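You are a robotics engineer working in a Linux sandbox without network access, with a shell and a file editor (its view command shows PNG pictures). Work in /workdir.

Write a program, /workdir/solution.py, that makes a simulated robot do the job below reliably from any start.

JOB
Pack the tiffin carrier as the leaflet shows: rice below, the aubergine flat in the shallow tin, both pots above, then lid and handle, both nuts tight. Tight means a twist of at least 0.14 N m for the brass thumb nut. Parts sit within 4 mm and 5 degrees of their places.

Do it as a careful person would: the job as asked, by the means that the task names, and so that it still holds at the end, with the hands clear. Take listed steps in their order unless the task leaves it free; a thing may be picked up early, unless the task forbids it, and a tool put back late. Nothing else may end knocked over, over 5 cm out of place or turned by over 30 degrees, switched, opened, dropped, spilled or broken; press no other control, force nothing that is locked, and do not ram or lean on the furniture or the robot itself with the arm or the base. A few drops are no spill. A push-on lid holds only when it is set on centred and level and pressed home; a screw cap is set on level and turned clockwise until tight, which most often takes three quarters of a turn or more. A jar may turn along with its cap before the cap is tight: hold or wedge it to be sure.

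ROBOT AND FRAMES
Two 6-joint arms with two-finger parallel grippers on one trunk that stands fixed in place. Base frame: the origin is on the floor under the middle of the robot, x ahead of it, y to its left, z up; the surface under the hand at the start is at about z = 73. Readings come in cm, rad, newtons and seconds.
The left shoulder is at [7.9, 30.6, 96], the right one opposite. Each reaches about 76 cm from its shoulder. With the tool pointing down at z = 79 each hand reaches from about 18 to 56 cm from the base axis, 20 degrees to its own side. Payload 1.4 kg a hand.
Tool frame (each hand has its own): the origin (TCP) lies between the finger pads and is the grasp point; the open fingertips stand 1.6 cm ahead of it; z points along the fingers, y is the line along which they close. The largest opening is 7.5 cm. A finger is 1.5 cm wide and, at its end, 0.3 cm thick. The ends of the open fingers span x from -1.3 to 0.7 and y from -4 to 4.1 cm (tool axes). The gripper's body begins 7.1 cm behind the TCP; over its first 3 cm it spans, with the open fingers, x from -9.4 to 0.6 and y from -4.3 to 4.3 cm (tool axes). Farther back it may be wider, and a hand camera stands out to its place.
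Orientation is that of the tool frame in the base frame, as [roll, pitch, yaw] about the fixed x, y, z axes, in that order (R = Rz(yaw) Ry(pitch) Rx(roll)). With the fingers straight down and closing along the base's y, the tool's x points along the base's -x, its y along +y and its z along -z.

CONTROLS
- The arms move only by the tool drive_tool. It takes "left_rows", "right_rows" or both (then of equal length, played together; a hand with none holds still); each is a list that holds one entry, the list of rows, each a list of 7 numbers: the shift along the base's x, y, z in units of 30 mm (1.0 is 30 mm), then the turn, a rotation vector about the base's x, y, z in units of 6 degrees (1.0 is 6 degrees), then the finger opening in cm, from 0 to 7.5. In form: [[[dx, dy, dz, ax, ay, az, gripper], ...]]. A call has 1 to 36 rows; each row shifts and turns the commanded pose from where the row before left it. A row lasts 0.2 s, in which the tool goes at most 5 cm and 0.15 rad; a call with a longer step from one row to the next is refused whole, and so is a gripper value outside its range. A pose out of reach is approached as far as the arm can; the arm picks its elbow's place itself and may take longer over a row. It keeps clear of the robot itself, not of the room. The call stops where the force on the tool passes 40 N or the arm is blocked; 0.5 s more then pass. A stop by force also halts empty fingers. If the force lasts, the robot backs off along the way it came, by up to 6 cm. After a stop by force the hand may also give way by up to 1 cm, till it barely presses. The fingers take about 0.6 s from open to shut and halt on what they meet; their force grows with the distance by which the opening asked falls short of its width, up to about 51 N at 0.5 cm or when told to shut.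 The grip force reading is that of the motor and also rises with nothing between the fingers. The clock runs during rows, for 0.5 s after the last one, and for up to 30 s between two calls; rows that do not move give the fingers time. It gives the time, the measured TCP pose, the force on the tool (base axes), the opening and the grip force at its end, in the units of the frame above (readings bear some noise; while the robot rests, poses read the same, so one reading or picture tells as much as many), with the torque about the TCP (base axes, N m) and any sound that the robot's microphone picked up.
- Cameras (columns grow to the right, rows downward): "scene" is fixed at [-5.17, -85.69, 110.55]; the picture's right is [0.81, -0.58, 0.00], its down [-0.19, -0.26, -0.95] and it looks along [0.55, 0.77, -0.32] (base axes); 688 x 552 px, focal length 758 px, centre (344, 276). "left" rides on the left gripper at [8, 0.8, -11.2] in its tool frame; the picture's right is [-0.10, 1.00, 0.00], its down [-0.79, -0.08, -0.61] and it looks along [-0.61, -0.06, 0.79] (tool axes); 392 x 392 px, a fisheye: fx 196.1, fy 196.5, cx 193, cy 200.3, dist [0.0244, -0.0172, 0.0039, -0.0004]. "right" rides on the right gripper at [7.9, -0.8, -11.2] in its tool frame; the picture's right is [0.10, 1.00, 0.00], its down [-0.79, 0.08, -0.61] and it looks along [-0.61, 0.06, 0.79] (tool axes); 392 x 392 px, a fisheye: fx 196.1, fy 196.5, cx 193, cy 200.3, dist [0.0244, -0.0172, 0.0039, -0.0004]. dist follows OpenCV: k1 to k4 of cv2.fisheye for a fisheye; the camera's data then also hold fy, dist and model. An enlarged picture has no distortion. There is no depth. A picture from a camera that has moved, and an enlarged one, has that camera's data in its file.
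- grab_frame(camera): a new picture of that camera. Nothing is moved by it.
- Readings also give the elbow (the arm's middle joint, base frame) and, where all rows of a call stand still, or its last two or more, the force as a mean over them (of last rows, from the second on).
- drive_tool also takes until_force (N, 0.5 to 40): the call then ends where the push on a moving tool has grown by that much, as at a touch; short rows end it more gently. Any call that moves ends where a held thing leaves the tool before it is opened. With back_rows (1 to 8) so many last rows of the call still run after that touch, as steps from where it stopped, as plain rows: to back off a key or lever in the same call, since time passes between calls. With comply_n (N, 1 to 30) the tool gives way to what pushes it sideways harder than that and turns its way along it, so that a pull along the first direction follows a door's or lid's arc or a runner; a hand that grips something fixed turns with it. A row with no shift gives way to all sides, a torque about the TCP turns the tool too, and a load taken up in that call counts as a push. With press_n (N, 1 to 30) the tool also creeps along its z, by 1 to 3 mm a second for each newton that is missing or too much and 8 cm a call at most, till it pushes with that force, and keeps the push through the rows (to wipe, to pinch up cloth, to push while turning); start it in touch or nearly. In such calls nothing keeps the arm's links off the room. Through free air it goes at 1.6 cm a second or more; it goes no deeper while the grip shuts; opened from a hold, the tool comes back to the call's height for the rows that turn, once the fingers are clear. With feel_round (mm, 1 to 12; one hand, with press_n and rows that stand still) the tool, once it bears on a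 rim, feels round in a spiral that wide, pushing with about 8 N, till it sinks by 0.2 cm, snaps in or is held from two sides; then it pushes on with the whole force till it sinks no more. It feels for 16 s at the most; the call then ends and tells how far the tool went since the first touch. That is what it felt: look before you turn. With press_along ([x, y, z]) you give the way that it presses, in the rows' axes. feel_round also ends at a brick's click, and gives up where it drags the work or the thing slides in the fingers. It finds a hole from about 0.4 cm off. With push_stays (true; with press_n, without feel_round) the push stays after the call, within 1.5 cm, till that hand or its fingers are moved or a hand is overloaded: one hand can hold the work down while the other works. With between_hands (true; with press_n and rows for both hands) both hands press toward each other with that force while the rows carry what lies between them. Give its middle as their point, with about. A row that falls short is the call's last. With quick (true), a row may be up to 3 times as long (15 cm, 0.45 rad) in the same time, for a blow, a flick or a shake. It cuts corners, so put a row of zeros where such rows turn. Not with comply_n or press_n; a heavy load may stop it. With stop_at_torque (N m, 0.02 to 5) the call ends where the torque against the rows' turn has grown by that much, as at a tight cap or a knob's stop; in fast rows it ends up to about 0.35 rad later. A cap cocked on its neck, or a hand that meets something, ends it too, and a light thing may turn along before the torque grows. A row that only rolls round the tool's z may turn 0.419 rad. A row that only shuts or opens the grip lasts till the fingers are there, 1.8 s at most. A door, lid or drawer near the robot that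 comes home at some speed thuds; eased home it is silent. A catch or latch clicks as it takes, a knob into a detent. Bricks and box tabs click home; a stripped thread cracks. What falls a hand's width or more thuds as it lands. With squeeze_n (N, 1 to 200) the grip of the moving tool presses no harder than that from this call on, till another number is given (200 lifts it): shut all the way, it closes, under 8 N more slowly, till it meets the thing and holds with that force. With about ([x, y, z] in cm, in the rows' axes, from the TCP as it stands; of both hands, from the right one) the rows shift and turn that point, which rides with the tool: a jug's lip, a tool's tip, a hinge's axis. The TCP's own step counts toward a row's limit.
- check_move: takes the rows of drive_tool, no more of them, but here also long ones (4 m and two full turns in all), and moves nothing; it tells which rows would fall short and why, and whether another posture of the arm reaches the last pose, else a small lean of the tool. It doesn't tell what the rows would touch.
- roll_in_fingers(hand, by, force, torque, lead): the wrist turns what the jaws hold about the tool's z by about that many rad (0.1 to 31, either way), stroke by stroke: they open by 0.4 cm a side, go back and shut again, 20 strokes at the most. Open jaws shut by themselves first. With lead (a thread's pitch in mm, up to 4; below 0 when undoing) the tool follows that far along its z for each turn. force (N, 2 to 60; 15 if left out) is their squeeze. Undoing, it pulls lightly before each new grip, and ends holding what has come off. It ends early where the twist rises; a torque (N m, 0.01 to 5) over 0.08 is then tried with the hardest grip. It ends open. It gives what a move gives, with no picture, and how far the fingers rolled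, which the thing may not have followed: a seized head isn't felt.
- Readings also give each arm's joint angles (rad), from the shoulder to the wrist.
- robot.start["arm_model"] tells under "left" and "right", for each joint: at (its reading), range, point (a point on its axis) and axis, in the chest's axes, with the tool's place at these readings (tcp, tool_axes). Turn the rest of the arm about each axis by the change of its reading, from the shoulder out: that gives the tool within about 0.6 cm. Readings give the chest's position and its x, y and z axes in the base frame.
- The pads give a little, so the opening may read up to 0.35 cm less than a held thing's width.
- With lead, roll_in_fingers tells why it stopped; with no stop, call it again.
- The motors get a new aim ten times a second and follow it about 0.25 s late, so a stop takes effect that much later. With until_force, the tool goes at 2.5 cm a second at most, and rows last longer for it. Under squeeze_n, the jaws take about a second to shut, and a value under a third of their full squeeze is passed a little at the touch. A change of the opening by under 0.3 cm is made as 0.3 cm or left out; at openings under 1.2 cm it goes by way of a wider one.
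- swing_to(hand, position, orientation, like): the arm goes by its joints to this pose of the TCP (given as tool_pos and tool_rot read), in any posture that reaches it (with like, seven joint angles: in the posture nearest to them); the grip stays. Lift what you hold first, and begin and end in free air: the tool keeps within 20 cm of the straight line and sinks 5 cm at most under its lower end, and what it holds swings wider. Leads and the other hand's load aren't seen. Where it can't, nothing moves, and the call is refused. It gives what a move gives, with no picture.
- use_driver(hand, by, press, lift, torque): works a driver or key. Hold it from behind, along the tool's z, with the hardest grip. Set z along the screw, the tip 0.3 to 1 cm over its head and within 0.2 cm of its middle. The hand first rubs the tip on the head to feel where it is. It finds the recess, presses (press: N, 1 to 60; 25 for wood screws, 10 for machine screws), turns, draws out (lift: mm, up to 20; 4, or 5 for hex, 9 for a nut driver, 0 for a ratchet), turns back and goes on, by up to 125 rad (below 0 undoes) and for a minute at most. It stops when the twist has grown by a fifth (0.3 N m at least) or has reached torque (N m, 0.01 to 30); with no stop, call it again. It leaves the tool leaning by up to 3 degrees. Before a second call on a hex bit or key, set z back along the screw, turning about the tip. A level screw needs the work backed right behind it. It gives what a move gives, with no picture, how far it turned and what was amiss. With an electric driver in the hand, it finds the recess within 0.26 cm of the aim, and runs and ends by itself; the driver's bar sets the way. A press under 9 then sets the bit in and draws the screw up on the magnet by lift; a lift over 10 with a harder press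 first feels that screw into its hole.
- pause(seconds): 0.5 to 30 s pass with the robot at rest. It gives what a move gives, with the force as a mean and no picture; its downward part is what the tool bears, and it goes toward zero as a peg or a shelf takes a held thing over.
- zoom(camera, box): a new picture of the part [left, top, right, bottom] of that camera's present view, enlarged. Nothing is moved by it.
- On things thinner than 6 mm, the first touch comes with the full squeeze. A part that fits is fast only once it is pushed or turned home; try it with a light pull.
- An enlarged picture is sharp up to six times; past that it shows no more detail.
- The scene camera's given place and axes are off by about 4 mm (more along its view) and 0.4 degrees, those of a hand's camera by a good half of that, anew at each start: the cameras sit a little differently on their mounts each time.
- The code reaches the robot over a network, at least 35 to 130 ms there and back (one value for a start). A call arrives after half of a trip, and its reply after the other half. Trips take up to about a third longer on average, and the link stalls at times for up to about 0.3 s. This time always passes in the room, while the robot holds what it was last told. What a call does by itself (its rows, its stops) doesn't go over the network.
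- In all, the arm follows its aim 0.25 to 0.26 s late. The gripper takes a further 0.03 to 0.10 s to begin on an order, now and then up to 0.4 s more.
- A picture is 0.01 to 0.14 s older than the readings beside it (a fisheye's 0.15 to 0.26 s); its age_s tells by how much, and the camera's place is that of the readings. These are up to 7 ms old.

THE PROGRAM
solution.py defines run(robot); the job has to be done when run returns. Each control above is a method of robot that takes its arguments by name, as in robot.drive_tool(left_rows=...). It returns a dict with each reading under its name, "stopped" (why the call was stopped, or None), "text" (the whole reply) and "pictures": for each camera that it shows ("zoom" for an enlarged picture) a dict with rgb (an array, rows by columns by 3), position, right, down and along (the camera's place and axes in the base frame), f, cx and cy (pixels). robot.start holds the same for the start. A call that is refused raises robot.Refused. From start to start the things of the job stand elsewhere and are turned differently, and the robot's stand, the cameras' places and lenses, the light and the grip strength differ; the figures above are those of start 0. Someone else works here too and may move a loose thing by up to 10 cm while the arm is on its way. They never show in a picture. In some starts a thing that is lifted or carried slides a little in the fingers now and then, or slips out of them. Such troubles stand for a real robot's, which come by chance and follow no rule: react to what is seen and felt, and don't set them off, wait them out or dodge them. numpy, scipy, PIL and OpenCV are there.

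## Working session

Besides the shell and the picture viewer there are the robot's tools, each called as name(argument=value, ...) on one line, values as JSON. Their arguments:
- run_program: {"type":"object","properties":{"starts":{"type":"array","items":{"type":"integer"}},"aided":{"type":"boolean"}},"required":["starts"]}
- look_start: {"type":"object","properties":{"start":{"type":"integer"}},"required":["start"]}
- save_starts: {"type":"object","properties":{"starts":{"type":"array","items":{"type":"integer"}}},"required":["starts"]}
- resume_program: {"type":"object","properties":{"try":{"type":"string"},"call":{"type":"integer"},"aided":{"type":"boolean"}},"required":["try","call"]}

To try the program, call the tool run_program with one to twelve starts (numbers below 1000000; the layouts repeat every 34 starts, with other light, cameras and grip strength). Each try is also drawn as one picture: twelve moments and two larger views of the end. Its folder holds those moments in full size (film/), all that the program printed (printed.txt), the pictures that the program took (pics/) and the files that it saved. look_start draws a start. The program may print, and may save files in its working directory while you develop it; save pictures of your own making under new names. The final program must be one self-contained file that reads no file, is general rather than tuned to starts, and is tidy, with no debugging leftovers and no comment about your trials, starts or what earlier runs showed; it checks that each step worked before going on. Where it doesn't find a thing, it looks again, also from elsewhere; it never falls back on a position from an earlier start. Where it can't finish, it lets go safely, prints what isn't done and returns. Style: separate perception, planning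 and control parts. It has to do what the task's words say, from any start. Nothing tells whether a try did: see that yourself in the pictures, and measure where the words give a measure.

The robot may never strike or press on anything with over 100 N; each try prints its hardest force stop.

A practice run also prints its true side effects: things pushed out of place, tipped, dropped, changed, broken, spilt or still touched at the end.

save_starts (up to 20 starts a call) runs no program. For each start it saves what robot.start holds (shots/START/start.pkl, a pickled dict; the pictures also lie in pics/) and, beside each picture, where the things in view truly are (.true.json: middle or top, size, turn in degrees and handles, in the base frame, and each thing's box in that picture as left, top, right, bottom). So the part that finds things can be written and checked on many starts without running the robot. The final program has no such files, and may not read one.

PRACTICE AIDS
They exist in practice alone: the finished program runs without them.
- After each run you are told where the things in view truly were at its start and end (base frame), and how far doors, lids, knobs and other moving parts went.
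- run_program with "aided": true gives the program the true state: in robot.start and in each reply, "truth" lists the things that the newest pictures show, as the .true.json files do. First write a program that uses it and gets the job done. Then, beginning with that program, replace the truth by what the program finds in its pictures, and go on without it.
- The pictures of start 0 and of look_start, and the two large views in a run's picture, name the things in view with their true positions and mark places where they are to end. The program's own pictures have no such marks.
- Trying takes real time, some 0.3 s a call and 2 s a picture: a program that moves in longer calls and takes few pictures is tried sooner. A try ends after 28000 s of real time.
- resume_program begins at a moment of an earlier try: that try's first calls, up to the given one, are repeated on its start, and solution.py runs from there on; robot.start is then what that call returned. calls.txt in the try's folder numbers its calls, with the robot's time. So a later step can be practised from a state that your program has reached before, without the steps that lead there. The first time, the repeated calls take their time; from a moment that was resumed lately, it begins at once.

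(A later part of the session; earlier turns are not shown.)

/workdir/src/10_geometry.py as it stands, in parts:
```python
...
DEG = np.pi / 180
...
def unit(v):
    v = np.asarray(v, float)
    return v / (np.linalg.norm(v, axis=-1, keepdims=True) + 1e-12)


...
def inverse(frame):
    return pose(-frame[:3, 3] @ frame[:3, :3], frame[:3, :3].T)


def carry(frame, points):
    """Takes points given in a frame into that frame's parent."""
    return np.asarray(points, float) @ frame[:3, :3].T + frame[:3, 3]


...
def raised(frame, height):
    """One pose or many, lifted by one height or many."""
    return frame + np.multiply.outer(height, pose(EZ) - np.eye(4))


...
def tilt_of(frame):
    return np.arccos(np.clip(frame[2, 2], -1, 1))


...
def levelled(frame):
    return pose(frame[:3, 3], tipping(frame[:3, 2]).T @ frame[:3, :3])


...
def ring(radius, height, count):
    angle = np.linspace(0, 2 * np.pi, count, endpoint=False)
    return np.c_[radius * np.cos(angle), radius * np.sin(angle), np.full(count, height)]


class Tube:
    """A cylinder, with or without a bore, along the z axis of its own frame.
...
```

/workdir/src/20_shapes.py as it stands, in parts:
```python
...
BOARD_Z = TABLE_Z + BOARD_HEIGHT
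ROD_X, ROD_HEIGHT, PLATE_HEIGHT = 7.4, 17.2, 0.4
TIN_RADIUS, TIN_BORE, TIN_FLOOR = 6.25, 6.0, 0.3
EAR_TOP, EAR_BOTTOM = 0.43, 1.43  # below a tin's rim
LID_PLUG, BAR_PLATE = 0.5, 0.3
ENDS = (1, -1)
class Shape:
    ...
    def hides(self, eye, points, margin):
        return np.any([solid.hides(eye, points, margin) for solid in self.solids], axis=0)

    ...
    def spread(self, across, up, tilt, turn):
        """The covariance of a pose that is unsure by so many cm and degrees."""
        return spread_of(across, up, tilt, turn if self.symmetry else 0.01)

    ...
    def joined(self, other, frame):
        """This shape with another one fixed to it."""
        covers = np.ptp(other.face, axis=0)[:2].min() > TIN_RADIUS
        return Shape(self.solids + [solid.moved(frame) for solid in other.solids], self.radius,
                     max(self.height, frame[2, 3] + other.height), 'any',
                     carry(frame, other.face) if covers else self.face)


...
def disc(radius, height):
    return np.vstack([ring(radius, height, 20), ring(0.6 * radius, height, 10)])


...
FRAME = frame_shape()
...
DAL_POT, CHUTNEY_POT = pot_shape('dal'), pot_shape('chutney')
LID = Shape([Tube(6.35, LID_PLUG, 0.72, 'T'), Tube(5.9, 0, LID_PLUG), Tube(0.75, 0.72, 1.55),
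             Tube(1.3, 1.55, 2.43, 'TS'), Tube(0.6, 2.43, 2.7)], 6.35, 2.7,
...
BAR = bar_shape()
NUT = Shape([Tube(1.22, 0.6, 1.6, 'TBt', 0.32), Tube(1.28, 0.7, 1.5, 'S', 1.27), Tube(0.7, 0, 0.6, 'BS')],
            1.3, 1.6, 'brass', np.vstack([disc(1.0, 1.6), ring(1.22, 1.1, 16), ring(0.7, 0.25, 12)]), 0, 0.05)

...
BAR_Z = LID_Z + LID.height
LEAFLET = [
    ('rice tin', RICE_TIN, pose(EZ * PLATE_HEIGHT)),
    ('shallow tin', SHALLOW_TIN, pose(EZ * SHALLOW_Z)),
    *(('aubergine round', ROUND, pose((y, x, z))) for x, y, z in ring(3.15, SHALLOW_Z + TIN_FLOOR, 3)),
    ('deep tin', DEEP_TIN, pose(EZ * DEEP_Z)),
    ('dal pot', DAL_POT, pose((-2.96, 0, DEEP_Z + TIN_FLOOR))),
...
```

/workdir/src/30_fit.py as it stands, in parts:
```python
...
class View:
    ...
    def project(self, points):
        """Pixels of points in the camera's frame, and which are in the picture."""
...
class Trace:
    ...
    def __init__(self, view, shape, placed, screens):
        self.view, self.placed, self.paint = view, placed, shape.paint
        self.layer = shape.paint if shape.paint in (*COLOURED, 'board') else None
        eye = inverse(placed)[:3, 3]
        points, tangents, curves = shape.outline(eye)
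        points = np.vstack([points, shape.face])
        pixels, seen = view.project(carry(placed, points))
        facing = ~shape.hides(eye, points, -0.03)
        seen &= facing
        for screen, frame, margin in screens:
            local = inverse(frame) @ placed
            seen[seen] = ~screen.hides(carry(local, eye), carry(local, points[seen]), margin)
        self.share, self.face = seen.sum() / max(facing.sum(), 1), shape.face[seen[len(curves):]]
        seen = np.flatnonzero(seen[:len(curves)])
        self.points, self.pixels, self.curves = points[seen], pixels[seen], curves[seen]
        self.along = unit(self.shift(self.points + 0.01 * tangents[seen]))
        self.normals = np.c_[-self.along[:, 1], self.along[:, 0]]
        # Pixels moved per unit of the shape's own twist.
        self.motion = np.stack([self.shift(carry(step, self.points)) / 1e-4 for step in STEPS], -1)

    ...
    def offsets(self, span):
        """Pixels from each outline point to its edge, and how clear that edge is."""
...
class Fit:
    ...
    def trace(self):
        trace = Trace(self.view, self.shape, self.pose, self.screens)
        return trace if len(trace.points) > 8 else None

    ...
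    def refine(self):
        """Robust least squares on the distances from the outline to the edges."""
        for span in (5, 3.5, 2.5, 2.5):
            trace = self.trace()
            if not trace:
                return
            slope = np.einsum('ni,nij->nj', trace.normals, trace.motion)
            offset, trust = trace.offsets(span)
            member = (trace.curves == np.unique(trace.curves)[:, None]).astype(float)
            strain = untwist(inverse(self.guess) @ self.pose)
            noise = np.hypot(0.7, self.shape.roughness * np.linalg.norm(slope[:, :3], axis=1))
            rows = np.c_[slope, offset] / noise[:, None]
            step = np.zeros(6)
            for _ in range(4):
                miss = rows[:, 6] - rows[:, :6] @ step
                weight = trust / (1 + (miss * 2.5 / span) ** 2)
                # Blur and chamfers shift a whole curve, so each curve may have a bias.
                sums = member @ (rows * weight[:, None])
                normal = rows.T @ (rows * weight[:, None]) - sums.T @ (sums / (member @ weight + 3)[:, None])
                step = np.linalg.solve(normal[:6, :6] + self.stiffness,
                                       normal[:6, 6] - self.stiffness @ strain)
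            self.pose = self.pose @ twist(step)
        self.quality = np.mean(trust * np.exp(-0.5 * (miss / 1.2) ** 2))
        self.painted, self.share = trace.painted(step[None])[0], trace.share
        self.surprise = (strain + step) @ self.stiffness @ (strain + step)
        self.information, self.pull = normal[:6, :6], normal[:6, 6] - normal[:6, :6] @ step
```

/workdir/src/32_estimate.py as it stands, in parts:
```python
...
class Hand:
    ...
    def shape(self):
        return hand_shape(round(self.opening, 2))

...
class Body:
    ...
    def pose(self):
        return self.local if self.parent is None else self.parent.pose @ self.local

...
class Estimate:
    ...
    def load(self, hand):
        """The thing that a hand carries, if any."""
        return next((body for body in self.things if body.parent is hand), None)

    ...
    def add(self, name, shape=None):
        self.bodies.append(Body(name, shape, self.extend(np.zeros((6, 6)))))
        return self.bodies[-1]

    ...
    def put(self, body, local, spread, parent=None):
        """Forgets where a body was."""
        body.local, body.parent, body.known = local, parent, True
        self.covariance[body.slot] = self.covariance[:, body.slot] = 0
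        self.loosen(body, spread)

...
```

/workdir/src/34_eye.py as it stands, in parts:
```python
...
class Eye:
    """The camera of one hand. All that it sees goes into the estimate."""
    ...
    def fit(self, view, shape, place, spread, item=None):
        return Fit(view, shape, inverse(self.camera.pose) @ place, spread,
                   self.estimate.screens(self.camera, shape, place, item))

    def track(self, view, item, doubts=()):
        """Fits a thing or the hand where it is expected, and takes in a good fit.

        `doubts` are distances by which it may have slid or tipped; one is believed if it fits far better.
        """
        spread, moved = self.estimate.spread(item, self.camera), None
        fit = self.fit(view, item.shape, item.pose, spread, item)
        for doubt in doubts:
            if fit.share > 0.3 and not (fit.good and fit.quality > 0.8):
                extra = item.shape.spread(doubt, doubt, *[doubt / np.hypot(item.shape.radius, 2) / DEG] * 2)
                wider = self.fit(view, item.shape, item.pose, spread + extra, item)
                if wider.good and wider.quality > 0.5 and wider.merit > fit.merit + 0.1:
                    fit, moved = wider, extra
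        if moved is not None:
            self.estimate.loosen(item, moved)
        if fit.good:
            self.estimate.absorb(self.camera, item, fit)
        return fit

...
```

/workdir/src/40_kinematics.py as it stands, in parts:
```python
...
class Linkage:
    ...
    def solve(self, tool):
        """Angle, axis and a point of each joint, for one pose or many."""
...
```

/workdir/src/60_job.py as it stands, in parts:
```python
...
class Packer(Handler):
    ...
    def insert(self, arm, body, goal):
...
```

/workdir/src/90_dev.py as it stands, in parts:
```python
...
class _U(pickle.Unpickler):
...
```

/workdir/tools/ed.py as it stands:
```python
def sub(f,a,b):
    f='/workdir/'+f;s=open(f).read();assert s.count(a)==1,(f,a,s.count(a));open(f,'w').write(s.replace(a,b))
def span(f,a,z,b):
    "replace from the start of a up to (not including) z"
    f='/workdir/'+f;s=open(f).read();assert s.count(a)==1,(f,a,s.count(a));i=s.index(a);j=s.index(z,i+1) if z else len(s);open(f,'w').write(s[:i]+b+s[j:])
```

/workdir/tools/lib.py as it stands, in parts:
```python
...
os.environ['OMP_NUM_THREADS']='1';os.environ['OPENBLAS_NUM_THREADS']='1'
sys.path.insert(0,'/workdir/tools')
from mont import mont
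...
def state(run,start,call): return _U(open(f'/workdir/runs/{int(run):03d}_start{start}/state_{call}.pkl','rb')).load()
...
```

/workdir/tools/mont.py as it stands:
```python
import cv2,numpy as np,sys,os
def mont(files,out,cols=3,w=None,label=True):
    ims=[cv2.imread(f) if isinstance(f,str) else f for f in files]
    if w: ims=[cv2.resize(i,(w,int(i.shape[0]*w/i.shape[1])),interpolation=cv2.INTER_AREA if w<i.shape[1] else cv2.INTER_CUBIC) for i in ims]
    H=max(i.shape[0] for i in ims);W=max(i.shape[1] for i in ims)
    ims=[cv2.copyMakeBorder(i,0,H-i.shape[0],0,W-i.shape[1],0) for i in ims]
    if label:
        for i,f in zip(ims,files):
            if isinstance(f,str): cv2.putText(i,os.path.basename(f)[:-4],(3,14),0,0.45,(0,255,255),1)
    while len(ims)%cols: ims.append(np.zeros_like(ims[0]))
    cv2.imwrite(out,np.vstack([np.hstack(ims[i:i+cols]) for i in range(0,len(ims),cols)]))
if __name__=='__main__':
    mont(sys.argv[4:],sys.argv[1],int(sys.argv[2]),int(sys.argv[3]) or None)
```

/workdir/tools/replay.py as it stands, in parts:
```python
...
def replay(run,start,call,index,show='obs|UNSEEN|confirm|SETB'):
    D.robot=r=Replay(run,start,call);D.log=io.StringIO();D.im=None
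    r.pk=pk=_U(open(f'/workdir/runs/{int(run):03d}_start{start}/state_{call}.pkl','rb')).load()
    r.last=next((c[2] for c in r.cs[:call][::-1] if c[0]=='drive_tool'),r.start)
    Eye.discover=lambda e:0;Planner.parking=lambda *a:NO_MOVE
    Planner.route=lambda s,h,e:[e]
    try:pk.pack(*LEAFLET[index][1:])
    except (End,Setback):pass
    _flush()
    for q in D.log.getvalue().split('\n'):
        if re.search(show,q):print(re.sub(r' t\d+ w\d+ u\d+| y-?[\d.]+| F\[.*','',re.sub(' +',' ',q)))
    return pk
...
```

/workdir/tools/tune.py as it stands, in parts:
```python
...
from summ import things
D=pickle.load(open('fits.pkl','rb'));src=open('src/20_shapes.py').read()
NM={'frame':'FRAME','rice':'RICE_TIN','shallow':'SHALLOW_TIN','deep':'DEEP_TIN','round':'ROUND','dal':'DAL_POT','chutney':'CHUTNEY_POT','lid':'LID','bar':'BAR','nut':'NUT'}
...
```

```bash
cd /workdir/tools; python3 - <<'E'
from ed import *
sub('src/20_shapes.py',"np.vstack([disc(1.0, 1.6), ring(1.22, 1.1, 16), ring(0.7, 0.25, 12)])","np.vstack([(0, 1.0, 1.6), disc(0.85, 1.2)])")
sub('src/30_fit.py',"""        points = np.vstack([points, shape.face])
        pixels, seen = view.project(carry(placed, points))
        facing = ~shape.hides(eye, points, -0.03)
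""","""        facing = np.r_[~shape.hides(eye, points, -0.03), np.ones(len(shape.face), bool)]
        points = np.vstack([points, shape.face])
        pixels, seen = view.project(carry(placed, points))
""")
sub('src/34_eye.py',"if wider.good and wider.quality > 0.5 and wider.merit > fit.merit + 0.1:","if wider.good and wider.quality > 0.5 and wider.merit > fit.merit + 0.05 + 3 * item.shape.roughness:")
E
cat > /tmp/cal.py <<'E'
import sys;sys.path.insert(0,'/workdir/tools')
from replay import *
R=[]
o=Eye.track
def tr(e,v,item,d=()):
    f=o(e,v,item,())
    if item.shape is NUT and v.lens is None and f.good:
        t=f.trace();d,w=t.offsets(4);sl=np.einsum('ni,nij->nj',t.normals,t.motion)[:,:3]
        rad=(sl*unit(t.points*(1,1,0))).sum(1);k=np.linalg.norm(sl,axis=1)
        R.append(np.c_[t.curves,rad/k,sl[:,2]/k,d/k,w,0*k+(np.linalg.norm(f.pose[:3,3])>24)])
    return f
Eye.track=tr
for a in '10:20:594:10 10:26:355:10 10:26:402:11 10:4:472:11 10:4:399:10 11:26:0:10 12:26:0:10'.split():replay(*map(int,a.split(':')),show='xxx')
R=np.vstack(R)
for side in (0,1):
  for c in np.unique(R[:,0]):
    x=R[(R[:,0]==c)&(R[:,5]==side)&(R[:,4]>0)]
    if len(x)>5:print(side,c,len(x),np.linalg.solve(x[:,1:3].T@x[:,1:3]+.1*np.eye(2),x[:,1:3].T@x[:,3]).round(3).tolist(),x[:,3].std().round(3))
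E
python3 /tmp/cal.py
```

```text
0 0.0 726 [0.0, 0.007] 0.034
0 1.0 386 [0.01, 0.006] 0.033
0 2.0 387 [0.003, 0.017] 0.03
0 3.0 36 [-0.009, 0.0] 0.017
0 4.0 42 [-0.008, -0.0] 0.024
0 5.0 18 [0.067, 0.071] 0.033
1 0.0 145 [-0.044, 0.002] 0.06
1 1.0 161 [-0.026, -0.019] 0.048
1 2.0 74 [-0.004, -0.009] 0.051
1 3.0 46 [0.001, -0.0] 0.039
1 4.0 14 [-0.003, -0.0] 0.015
1 5.0 233 [-0.009, 0.013] 0.046
1 6.0 29 [0.01, 0.0] 0.034
1 7.0 24 [-0.013, 0.0] 0.045
```

```bash
cd /workdir/tools; cat >> ../src/90_dev.py <<'E'
def _unmerge(pk):
    c = pk.carrier.shape
    if c.height < 19: return pk
    f = c.solids[-6].frame @ inverse(BAR.solids[1].frame); c.solids = c.solids[:-7]; c.height = ROD_HEIGHT
    c.solids[:len(FRAME.solids)] = FRAME.solids
    b = pk.estimate.add('handle', BAR); pk.estimate.put(b, f, BAR.spread(.1, .1, 3, .6), pk.carrier)
    return pk
E
python3 - <<'E'
from ed import *
sub('tools/replay.py',"r.pk=pk=_U(open(f'/workdir/runs/{int(run):03d}_start{start}/state_{call}.pkl','rb')).load()","r.pk=pk=_unmerge(_U(open(f'/workdir/runs/{int(run):03d}_start{start}/state_{call}.pkl','rb')).load())")
E
S='obs|UNSEEN|confirm|SETB|^ +p' python3 replay.py 10:20:594:10 10:26:402:11 10:4:472:11 12:26:0:10 10:26:355:10 | awk '{printf (/^ p/?"":"\n") "%s",$0}' | sed 's/boar [0-9]* //; s/plat [0-9]* //g; s/sd\[[^]]*\]//' | grep -v confirm;  python3 mont.py ../pics/m.jpg 3 588 /tmp/dbg/{170,171,172,173,178,179}.jpg
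```

```text
10:20:594:10 p258 nut 73 
[c611 p264] obs nut rel [ 7.16 0.17 18.37] ax[ 1. -0.7]  TRUE [ 7.08 0.28 18.5 ] t0 p264 fram! 41v9p100 nut 80  p265 bar 75 fram 57 nut 63  p266 fram 57 nut 68 
[c615 p267] obs nut rel [ 7.35 -0.32 18.51] ax[1.1 2. ]  TRUE [ 7.29 -0.19 18.61] t1 p267 fram! 34v8p100 ~nut 84v83p78  p268 bar 73 fram 57 nut 68  p269 fram 50 nut 91 
[c621 p270] obs nut rel [ 7.25 -0.23 17.69] ax[2.2 0.7]  TRUE [ 7.25 -0.05 17.81] t1 p270 fram! 28v10p100 nut 75  p271 bar 74 fram 61 nut 60  p272 fram 53 nut 79 
[c631 p273] obs nut rel [ 7.02 -0.16 17.14] ax[3.4 1.2]  TRUE [ 6.92 0.03 17.21] t1 p273 fram! 26v10p100 nut 75 
10:26:402:11 p188 chut! 31s19v100p65 dal 49 nut 67 
[c417 p194] obs nut rel [-7.48 0.4 18.37] ax[-2.2 -1.9]  TRUE [-7.58 0.29 18.6 ] t1 p194 fram 52 nut 70  p195 fram 53 bar! 22v50p33 nut 47  p196 fram! 34v33p100 nut 54 
[c422 p197] obs nut rel [-7.32 -0.01 18.19] ax[-2. -2.1]  TRUE [-7.48 -0.12 18.4 ] t1 p197 fram 55 nut 50  p198 fram 55 bar! 22v50p17 nut 57  p199 fram! 37s15v35p100 nut 74 
[c428 p200] obs nut rel [-7.27 0.11 17.74] ax[-2.3 -4.8]  TRUE [-7.42 -0.03 18. ] t3 p200 fram 43s16 nut 80  p201 fram 53 bar! 24v52p50 nut 69  p202 fram! 31v37p100 nut 73 
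[c438 p203] obs nut rel [-7.31 0.48 17.01] ax[-0.7 -3.4]  TRUE [-7.41 0.41 17.2 ] t1 p203 fram 59 nut 73 
10:4:472:11 p215 chut 44s16 dal 80 nut 68 
[c490 p221] obs nut rel [-7.09 -0.05 18.72] ax[ 0.9 -0.7]  TRUE [-7.08 0.07 18.79] t0 p221 fram 66 nut 72  p222 fram 57 bar! 37v8p100 nut 55  p223 fram! 35v32p100 nut 67 
[c494 p224] obs nut rel [-7.64 0.05 18.67] ax[ 1.5 -0.6]  TRUE [-7.6 0.12 18.68] t1 p224 fram 51 nut 68  p225 fram 60 bar 47 nut 45  p226 fram! 39v34p100 nut 67 
[c498 p227] obs nut rel [-7.91 0.06 18.12] ax[ 3. -1.1]  TRUE [-7.83 0.2 18.18] t3 p227 fram 65 nut 70  p228 fram 65 nut 55  p229 fram! 38s11v38p100 nut 66 
[c506 p230] obs nut rel [-8. -0.05 17.23] ax[ 4.7 -0.1]  TRUE [-7.95 0.17 17.28] t3 p230 fram 62 nut 71 
12:26:0:10 p2 fram! 40v81p100 bar 75 chut 44s10 dal 52 nut 53 
[c21 p9] obs nut rel [ 6.83 0.5 18.59] ax[-2.5 -7.5]  TRUE [ 6.65 0.64 18.8 ] t2 p9 fram 69 ~nut 71v85p92  p10 bar 53 fram 79 nut 69  p11 fram 50 nut 68 
[c26 p12] obs nut rel [ 7.68 0.19 18.25] ax[-3.2 -2.9]  TRUE [ 7.46 0.35 18.5 ] t3 p12 fram 50 nut 68  p13 bar 59 fram 78 nut 58  p14 fram 51 nut 69 
[c33 p15] obs nut rel [ 7.29 -0.03 17.93] ax[-3.1 -2.6]  TRUE [ 7.06 0.22 18.09] t3 p15 fram 58 nut 61 
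10:26:355:10 p166 fram! 40v85p100 bar 81 chut 50s19 dal 50s10 nut 56 
[c375 p173] obs nut rel [ 7.32 0.4 18.48] ax[ 2. -0.6]  TRUE [ 7.17 0.54 18.7 ] t0 p173 fram 65s15 nut 80  p174 bar 54 fram 81 nut 57  p175 fram 59 nut 67 
[c379 p176] obs nut rel [ 7.17 -0.18 18.38] ax[1.5 6.7]  TRUE [ 6.94 0. 18.7 ] t7 p176 fram 75 nut 75  p177 bar 49 fram 85 nut! 70v84p46  p178 fram 51 nut 67 
[c385 p179] obs nut rel [ 7.35 -0.17 17.94] ax[1.5 6.6]  TRUE [ 7.07 0.03 18.2 ] t6 p179 nut 75  p180 bar 58 fram 86 nut! 78v83p49  p181 fram 54 nut 64 
[c393 p182] obs nut rel [ 7.02 0.27 17.03] ax[ 4.6 -0.1]  TRUE [ 6.87 0.45 17.3 ] t2 p182 nut 73 
```

View /workdir/pics/m.jpg

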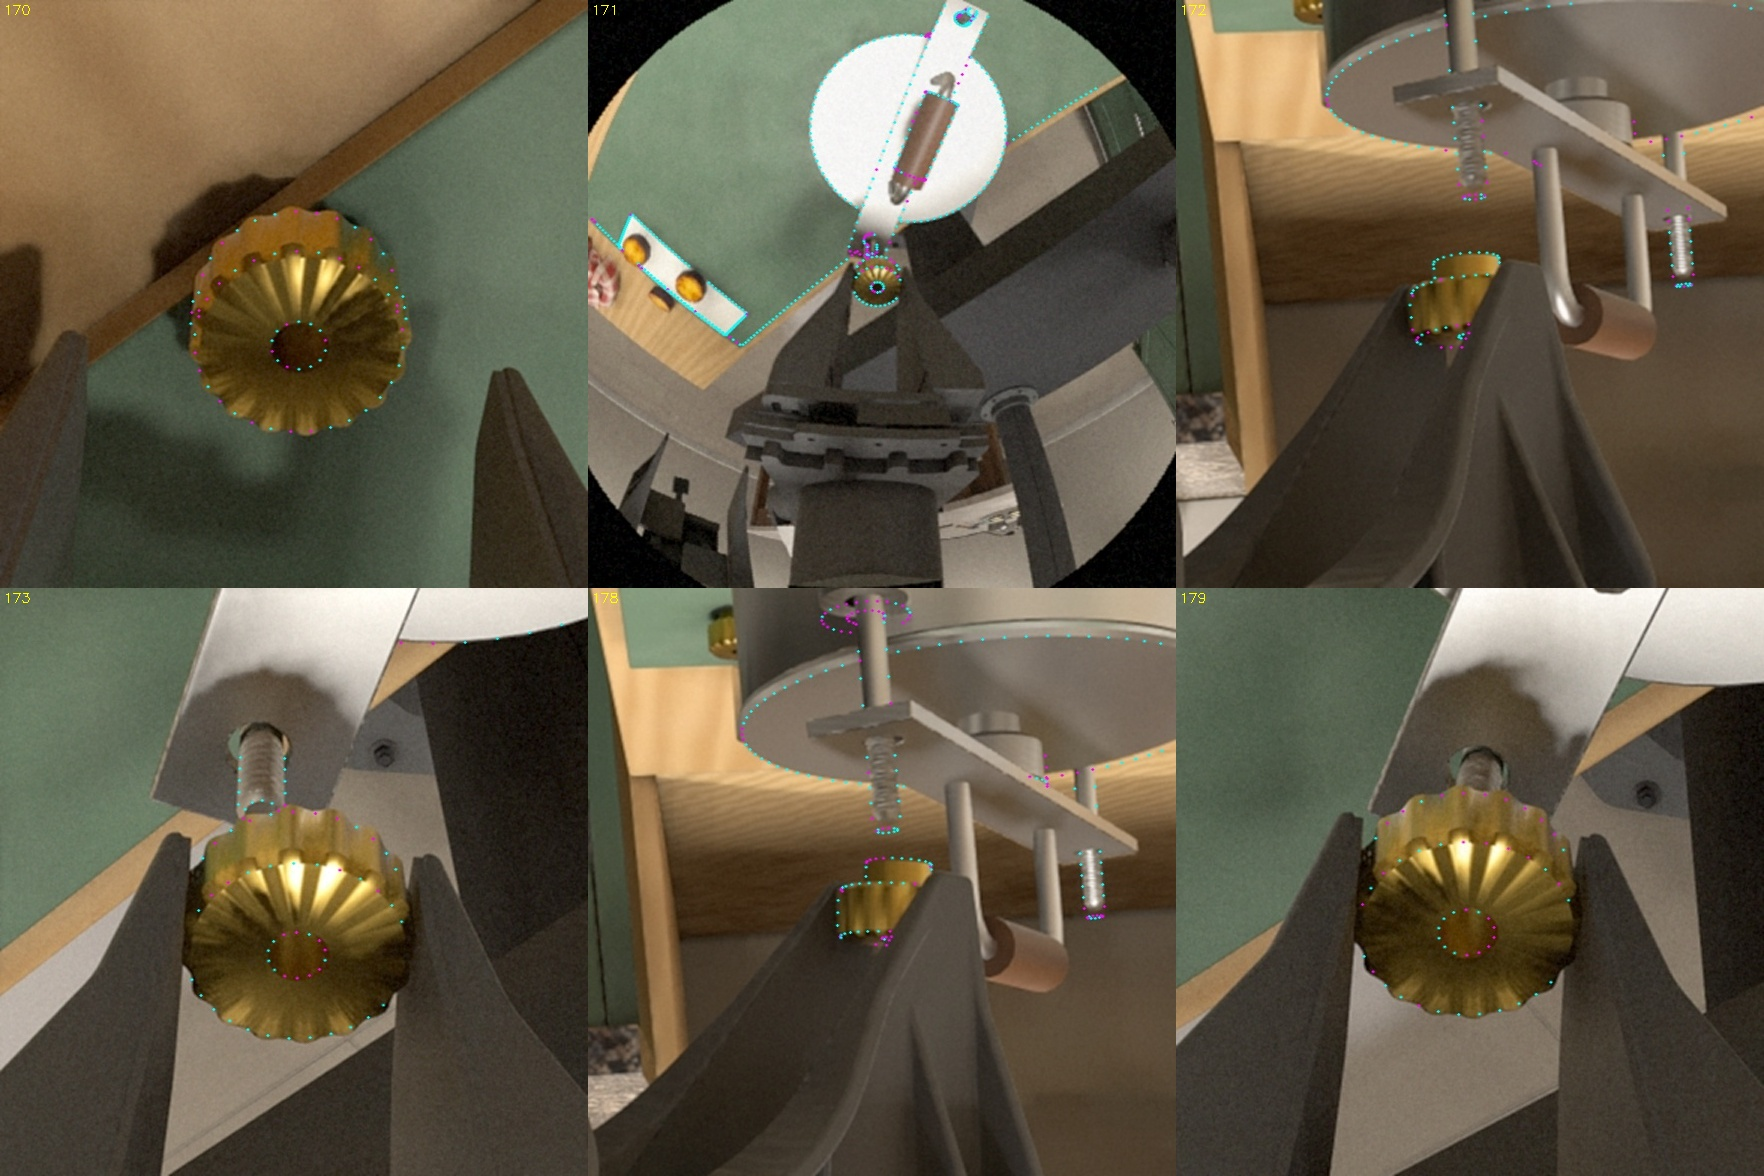

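```bash
cd /workdir/tools; python3 - <<'E'
from lib import *
for s,c in ((26,355),(4,399),(20,594),(25,595)):
    pk=state(10,s,c)
    print(s,[(x.radius,x.frame[:3,3].round(2).tolist(),round(tilt_of(x.frame)/DEG,1).item()) for x in pk.carrier.shape.solids if isinstance(x,Tube) and x.radius in (6.25,6.35,2.38,2.8)])
E
cd ..; for s in 26 4 20 25 16; do grep -B3 "DONE" runs/010_start$s/log.txt | grep obs | sed -E 's/ t[0-9]+ w[0-9]+ u[0-9]+\]/]/; s/ sd\[[^]]*\]//; s/  */ /g; s/ F\[.*//'; done
```

```text
26 [(6.25, [0.06, -0.06, 0.42], 0.1), (6.25, [0.01, 0.0, 5.22], 0.0), (6.25, [-0.0, 0.11, 8.22], 0.3), (6.35, [0.03, 0.08, 12.43], 0.2)]
4 [(6.25, [0.08, 0.05, 0.45], 0.3), (6.25, [0.09, -0.01, 5.27], 0.3), (6.25, [-0.0, 0.01, 8.26], 0.4), (6.35, [-0.17, 0.04, 12.7], 0.1)]
20 [(6.25, [-0.04, -0.02, 0.41], 0.1), (6.25, [0.08, -0.02, 5.22], 0.1), (2.38, [-0.34, 3.02, 5.56], 2.8), (2.38, [2.77, -1.66, 5.67], 0.5), (2.38, [-2.66, -1.81, 5.55], 1.7), (6.25, [-0.17, 0.01, 8.24], 0.6), (2.8, [-2.77, -0.25, 8.18], 1.5), (2.8, [3.02, -0.04, 8.56], 1.3), (6.35, [-0.04, -0.05, 12.4], 0.3)]
25 [(6.25, [0.01, -0.06, 0.41], 0.1), (6.25, [-0.03, 0.05, 5.19], 0.1), (2.38, [0.06, 3.2, 5.56], 0.2), (2.38, [2.72, -1.62, 5.63], 0.7), (2.38, [-2.68, -1.53, 5.63], 1.5), (6.25, [0.04, -0.02, 8.22], 0.1), (2.8, [-2.7, -0.17, 8.48], 2.3), (2.8, [3.02, -0.05, 8.55], 0.8), (6.35, [-0.02, -0.17, 12.4], 0.2)]
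[c162 p83] obs rice rel [ 0.06 -0.06 0.42] ax[ 0.1 -0.1] y-0.0 TRUE [ 0.03 -0.14 0.5 ] t0 y0.0
[c209 p105] obs shallow rel [0.01 0. 5.22] ax[0. 0.] y0.2 TRUE [-0. -0.02 5.3 ] t0 y1.0
[c262 p128] obs deep rel [-0. 0.11 8.22] ax[-0.3 0. ] y-0.1 TRUE [-0.08 0.04 8.3 ] t0 y0.0
[c298 p144] obs lid rel [ 0.03 0.08 12.43] ax[0.1 0.2] y-15.1 TRUE [-0.13 0.17 12.45] t0 y-64.0
[c355 p164] obs bar rel [-0.03 -0.06 14.86] ax[1.6 0.2] y-0.2 TRUE [-0.13 -0.07 15.23] t0 y0.0
[c146 p73] obs rice rel [0.08 0.05 0.45] ax[-0.3 -0.1] y-0.1 TRUE [0.11 0.01 0.5 ] t0 y0.0
[c194 p95] obs shallow rel [ 0.09 -0.01 5.27] ax[-0.3 -0. ] y0.5 TRUE [ 0.11 -0.08 5.3 ] t0 y1.0
[c248 p118] obs deep rel [-0. 0.01 8.26] ax[-0.4 0.3] y0.6 TRUE [ 0. -0. 8.3] t0 y1.0
[c295 p137] obs lid rel [-0.17 0.04 12.7 ] ax[-0.1 0. ] y-60.5 TRUE [-0.11 0.02 12.45] t0 y30.0
[c399 p181] obs bar rel [-0.15 0.16 15.12] ax[-2.1 -0.1] y-0.2 TRUE [-0.01 0.13 15.23] t0 y0.0
[c147 p71] obs rice rel [-0.04 -0.02 0.41] ax[ 0.1 -0.1] y-0.0 TRUE [-0.14 -0.03 0.5 ] t0 y0.0
[c198 p96] obs shallow rel [ 0.08 -0.02 5.22] ax[ 0.1 -0. ] y0.5 TRUE [-0.01 -0.02 5.3 ] t0 y0.0
[c245 p115] obs round rel [-0.34 3.02 5.56] ax[-2. 1.9] y14.9 TRUE [-0.43 2.97 5.66] t0 y27.0
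[c292 p134] obs round rel [ 2.77 -1.66 5.67] ax[ 0.2 -0.5] y-30.0 TRUE [ 2.66 -1.59 5.65] t0 y-35.0
[c364 p162] obs round rel [-2.66 -1.81 5.55] ax[-1.6 0.7] y-45.1 TRUE [-2.77 -1.8 5.65] t1 y89.0
[c409 p184] obs deep rel [-0.17 0.01 8.24] ax[ 0.6 -0.2] y-0.3 TRUE [-0.14 -0.05 8.3 ] t0 y0.0
[c461 p203] obs dal rel [-2.77 -0.25 8.18] ax[-0.2 1.5] y-59.6 TRUE [-2.98 -0.29 8.7 ] t0 y-17.0
[c503 p222] obs chutney rel [ 3.02 -0.04 8.56] ax[-1.2 0.4] y-75.3 TRUE [ 3.02 -0.03 8.69] t0 y80.0
[c547 p238] obs lid rel [-0.04 -0.05 12.4 ] ax[0.3 0. ] y-29.8 TRUE [-0.14 0.09 12.45] t0 y60.0
[c594 p257] obs bar rel [ 0.2 -0.15 15.03] ax[ 1.5 -0.2] y0.9 TRUE [-0.07 -0. 15.23] t0 y0.0
[c149 p75] obs rice rel [ 0.01 -0.06 0.41] ax[ 0. -0.1] y0.2 TRUE [ 0.03 -0.14 0.5 ] t0 y0.0
[c198 p97] obs shallow rel [-0.03 0.05 5.19] ax[-0. 0.] y0.3 TRUE [-0.1 0.04 5.3 ] t0 y1.0
[c241 p116] obs round rel [0.06 3.2 5.56] ax[-0.2 -0.1] y-29.5 TRUE [-0.02 3.26 5.66] t0 y13.0
[c291 p135] obs round rel [ 2.72 -1.62 5.63] ax[ 0.2 -0.7] y59.9 TRUE [ 2.59 -1.68 5.65] t0 y86.0
[c364 p163] obs round rel [-2.68 -1.53 5.63] ax[-1.5 0.1] y-30.1 TRUE [-2.81 -1.59 5.64] t0 y-24.0
[c412 p185] obs deep rel [ 0.04 -0.02 8.22] ax[ 0.1 -0.1] y0.1 TRUE [ 0.07 -0.06 8.3 ] t0 y1.0
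[c458 p204] obs dal rel [-2.7 -0.17 8.48] ax[1.7 1.6] y15.2 TRUE [-2.58 -0.18 8.7 ] t0 y-25.0
[c551 p242] obs chutney rel [ 3.02 -0.05 8.55] ax[-0.7 0.4] y-60.1 TRUE [ 2.96 -0.16 8.7 ] t0 y52.0
[c595 p258] obs lid rel [-0.02 -0.17 12.4 ] ax[0.2 0.1] y29.6 TRUE [-0.13 -0.06 12.45] t0 y-60.0
[c145 p72] obs rice rel [ 0.07 -0.01 0.4 ] ax[-0. -0.1] y-0.1 TRUE [ 0.08 -0.05 0.5 ] t0 y0.0
[c190 p94] obs shallow rel [ 0.08 -0.01 5.19] ax[-0.1 0.2] y0.6 TRUE [ 0.08 -0.06 5.3 ] t0 y1.0
[c239 p117] obs deep rel [-0.08 0.07 8.23] ax[-0. 0.] y0.0 TRUE [-0.09 0.05 8.3 ] t0 y1.0
[c279 p133] obs lid rel [-0.11 0.04 12.39] ax[0. 0.2] y-45.2 TRUE [-0.17 0.1 12.45] t0 y46.0
```

```bash
cd /workdir/tools; python3 - <<'E'
from ed import *
sub('src/20_shapes.py',"7.4, 17.2, 0.4","7.4, 17.2, 0.5")
sub('src/20_shapes.py',"LID_PLUG, BAR_PLATE = 0.5, 0.3","LID_PLUG, BAR_PLATE = 0.6, 0.3")
sub('src/20_shapes.py',"Tube(6.35, LID_PLUG, 0.72, 'T')","Tube(6.35, LID_PLUG, 0.75, 'T')")
sub('src/20_shapes.py',"Tube(0.75, 0.72, 1.55)","Tube(0.75, 0.75, 1.55)")
span('src/90_dev.py',"    c.solids[:len(FRAME.solids)]","    b = pk.estimate.add","""    n = FRAME
    for x, (_, sh, g) in zip([x for x in c.solids if getattr(x, 'radius', 0) in (6.25, 6.35)], [LEAFLET[k] for k in (0, 1, 5, 8)]):
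        n = n.joined(sh, raised(levelled(x.frame), g[2, 3] - x.frame[2, 3]))
    pk.carrier.shape = n; f[2, 3] = BAR_Z
""")
E
S='obs|UNSEEN|confirm|SETB|^ +p' python3 replay.py 10:20:594:10 10:26:402:11 10:4:472:11 12:26:0:10 10:26:355:10 | awk '{printf (/^ p/?"":"\n") "%s",$0}' | sed 's/boar [0-9]* //; s/plat [0-9]* //g; s/sd\[[^]]*\]//' | grep -v confirm;  python3 mont.py ../pics/m.jpg 3 588 /tmp/dbg/{178,196,223,266,267,224}.jpg
```

```text
10:20:594:10 p258 nut 73 
[c611 p264] obs nut rel [ 7.15 0.31 18.37] ax[ 1. -0.5]  TRUE [ 7.08 0.33 18.5 ] t0 p264 fram 70s11 nut 80  p265 bar 71 fram 51 nut 62  p266 fram 54 nut 84 
[c615 p267] obs nut rel [ 7.28 -0.04 18.48] ax[ 1.6 -0.1]  TRUE [ 7.31 -0.06 18.6 ] t1 p267 fram 74 nut 79  p268 bar 75 fram 51 nut 65  p269 fram 48 nut 87 
[c621 p270] obs nut rel [ 7.23 0.02 17.68] ax[1.8 0. ]  TRUE [ 7.29 0.08 17.79] t1 p270 fram 57s13 nut 77  p271 bar 75 fram 49 nut 64  p272 fram 51 nut 89 
[c631 p273] obs nut rel [ 6.99 0.12 17.12] ax[2.3 1.2]  TRUE [ 6.97 0.16 17.19] t1 p273 fram 50s10 nut 76 
10:26:402:11 p188 chut! 31s19v100p65 dal 49 nut 67 
[c417 p194] obs nut rel [-7.46 0.4 18.38] ax[-2.6 0.2]  TRUE [-7.57 0.26 18.6 ] t1 p194 fram 60 nut 56s15  p195 fram 58 bar! 23v65p35 nut 48  p196 fram 49s11 nut 64 
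[c422 p197] obs nut rel [-7.33 -0.09 18.25] ax[-3.3 0.3]  TRUE [-7.45 -0.12 18.4 ] t1 p197 fram 56 nut 60  p198 fram 60 bar! 22s12v64p33 nut 60  p199 fram 51 nut 46 
[c428 p200] obs nut rel [-7.24 0.06 17.82] ax[-3.9 -2.5]  TRUE [-7.39 -0.01 18. ] t3 p200 fram 54s24 nut 76  p201 fram 63 bar! 21v70p50 nut 68  p202 fram 47 nut 43 
[c438 p203] obs nut rel [-7.25 0.47 17.13] ax[-2.2 -2.8]  TRUE [-7.38 0.43 17.2 ] t1 p203 fram 62 nut 79 
10:4:472:11 p215 chut 44s16 dal 80 nut 68 
[c484 p218] SETBACK the fingers did not get round the nut p218 nut 67 
12:26:0:10 p2 fram! 42v85p100 bar 76 chut 48s20 dal 51s11 nut 54 
[c21 p9] obs nut rel [ 6.75 0.44 18.7 ] ax[ 1.9 -3. ]  TRUE [ 6.59 0.58 18.8 ] t2 p9 fram 81 ~nut 72v84p85  p10 bar 53 fram 78 nut 72  p11 fram 49 nut 73 
[c26 p12] obs nut rel [ 7.59 0.13 18.37] ax[-1.2 1.1]  TRUE [ 7.43 0.3 18.5 ] t3 p12 fram 59 nut 79  p13 bar 56 fram 83 nut 63  p14 fram 46 nut 71 
[c33 p15] obs nut rel [ 7.17 -0.04 18.03] ax[-1.2 0.9]  TRUE [ 7.02 0.18 18.1 ] t3 p15 nut 67 
10:26:355:10 p166 fram! 40v90p100 bar 82 chut 51s20 dal 50s12 nut 57 
[c375 p173] obs nut rel [ 7.25 0.57 18.69] ax[ 3.4 -4. ]  TRUE [ 7.13 0.66 18.71] t0 p173 fram 76 ~nut 78v87p89  p174 bar 53 fram 80 nut! 60v87p48  p175 fram 54 nut 76 
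[c379 p176] obs nut rel [ 6.96 -0.09 18.66] ax[3.8 3.5]  TRUE [ 6.88 0.12 18.71] t7 p176 nut 71  p177 bar 50 fram 85 nut! 64v85p46  p178 fram 47 nut 82 
[c385 p179] obs nut rel [ 7.12 -0.06 18.21] ax[3.7 4.2]  TRUE [ 7.02 0.16 18.21] t6 p179 nut 79  p180 bar 55 fram 79 nut! 74v85p49  p181 fram 53 nut 82 
[c393 p182] obs nut rel [ 6.83 0.34 17.28] ax[ 6. -1.5]  TRUE [ 6.81 0.58 17.31] t2 p182 nut 71 
```

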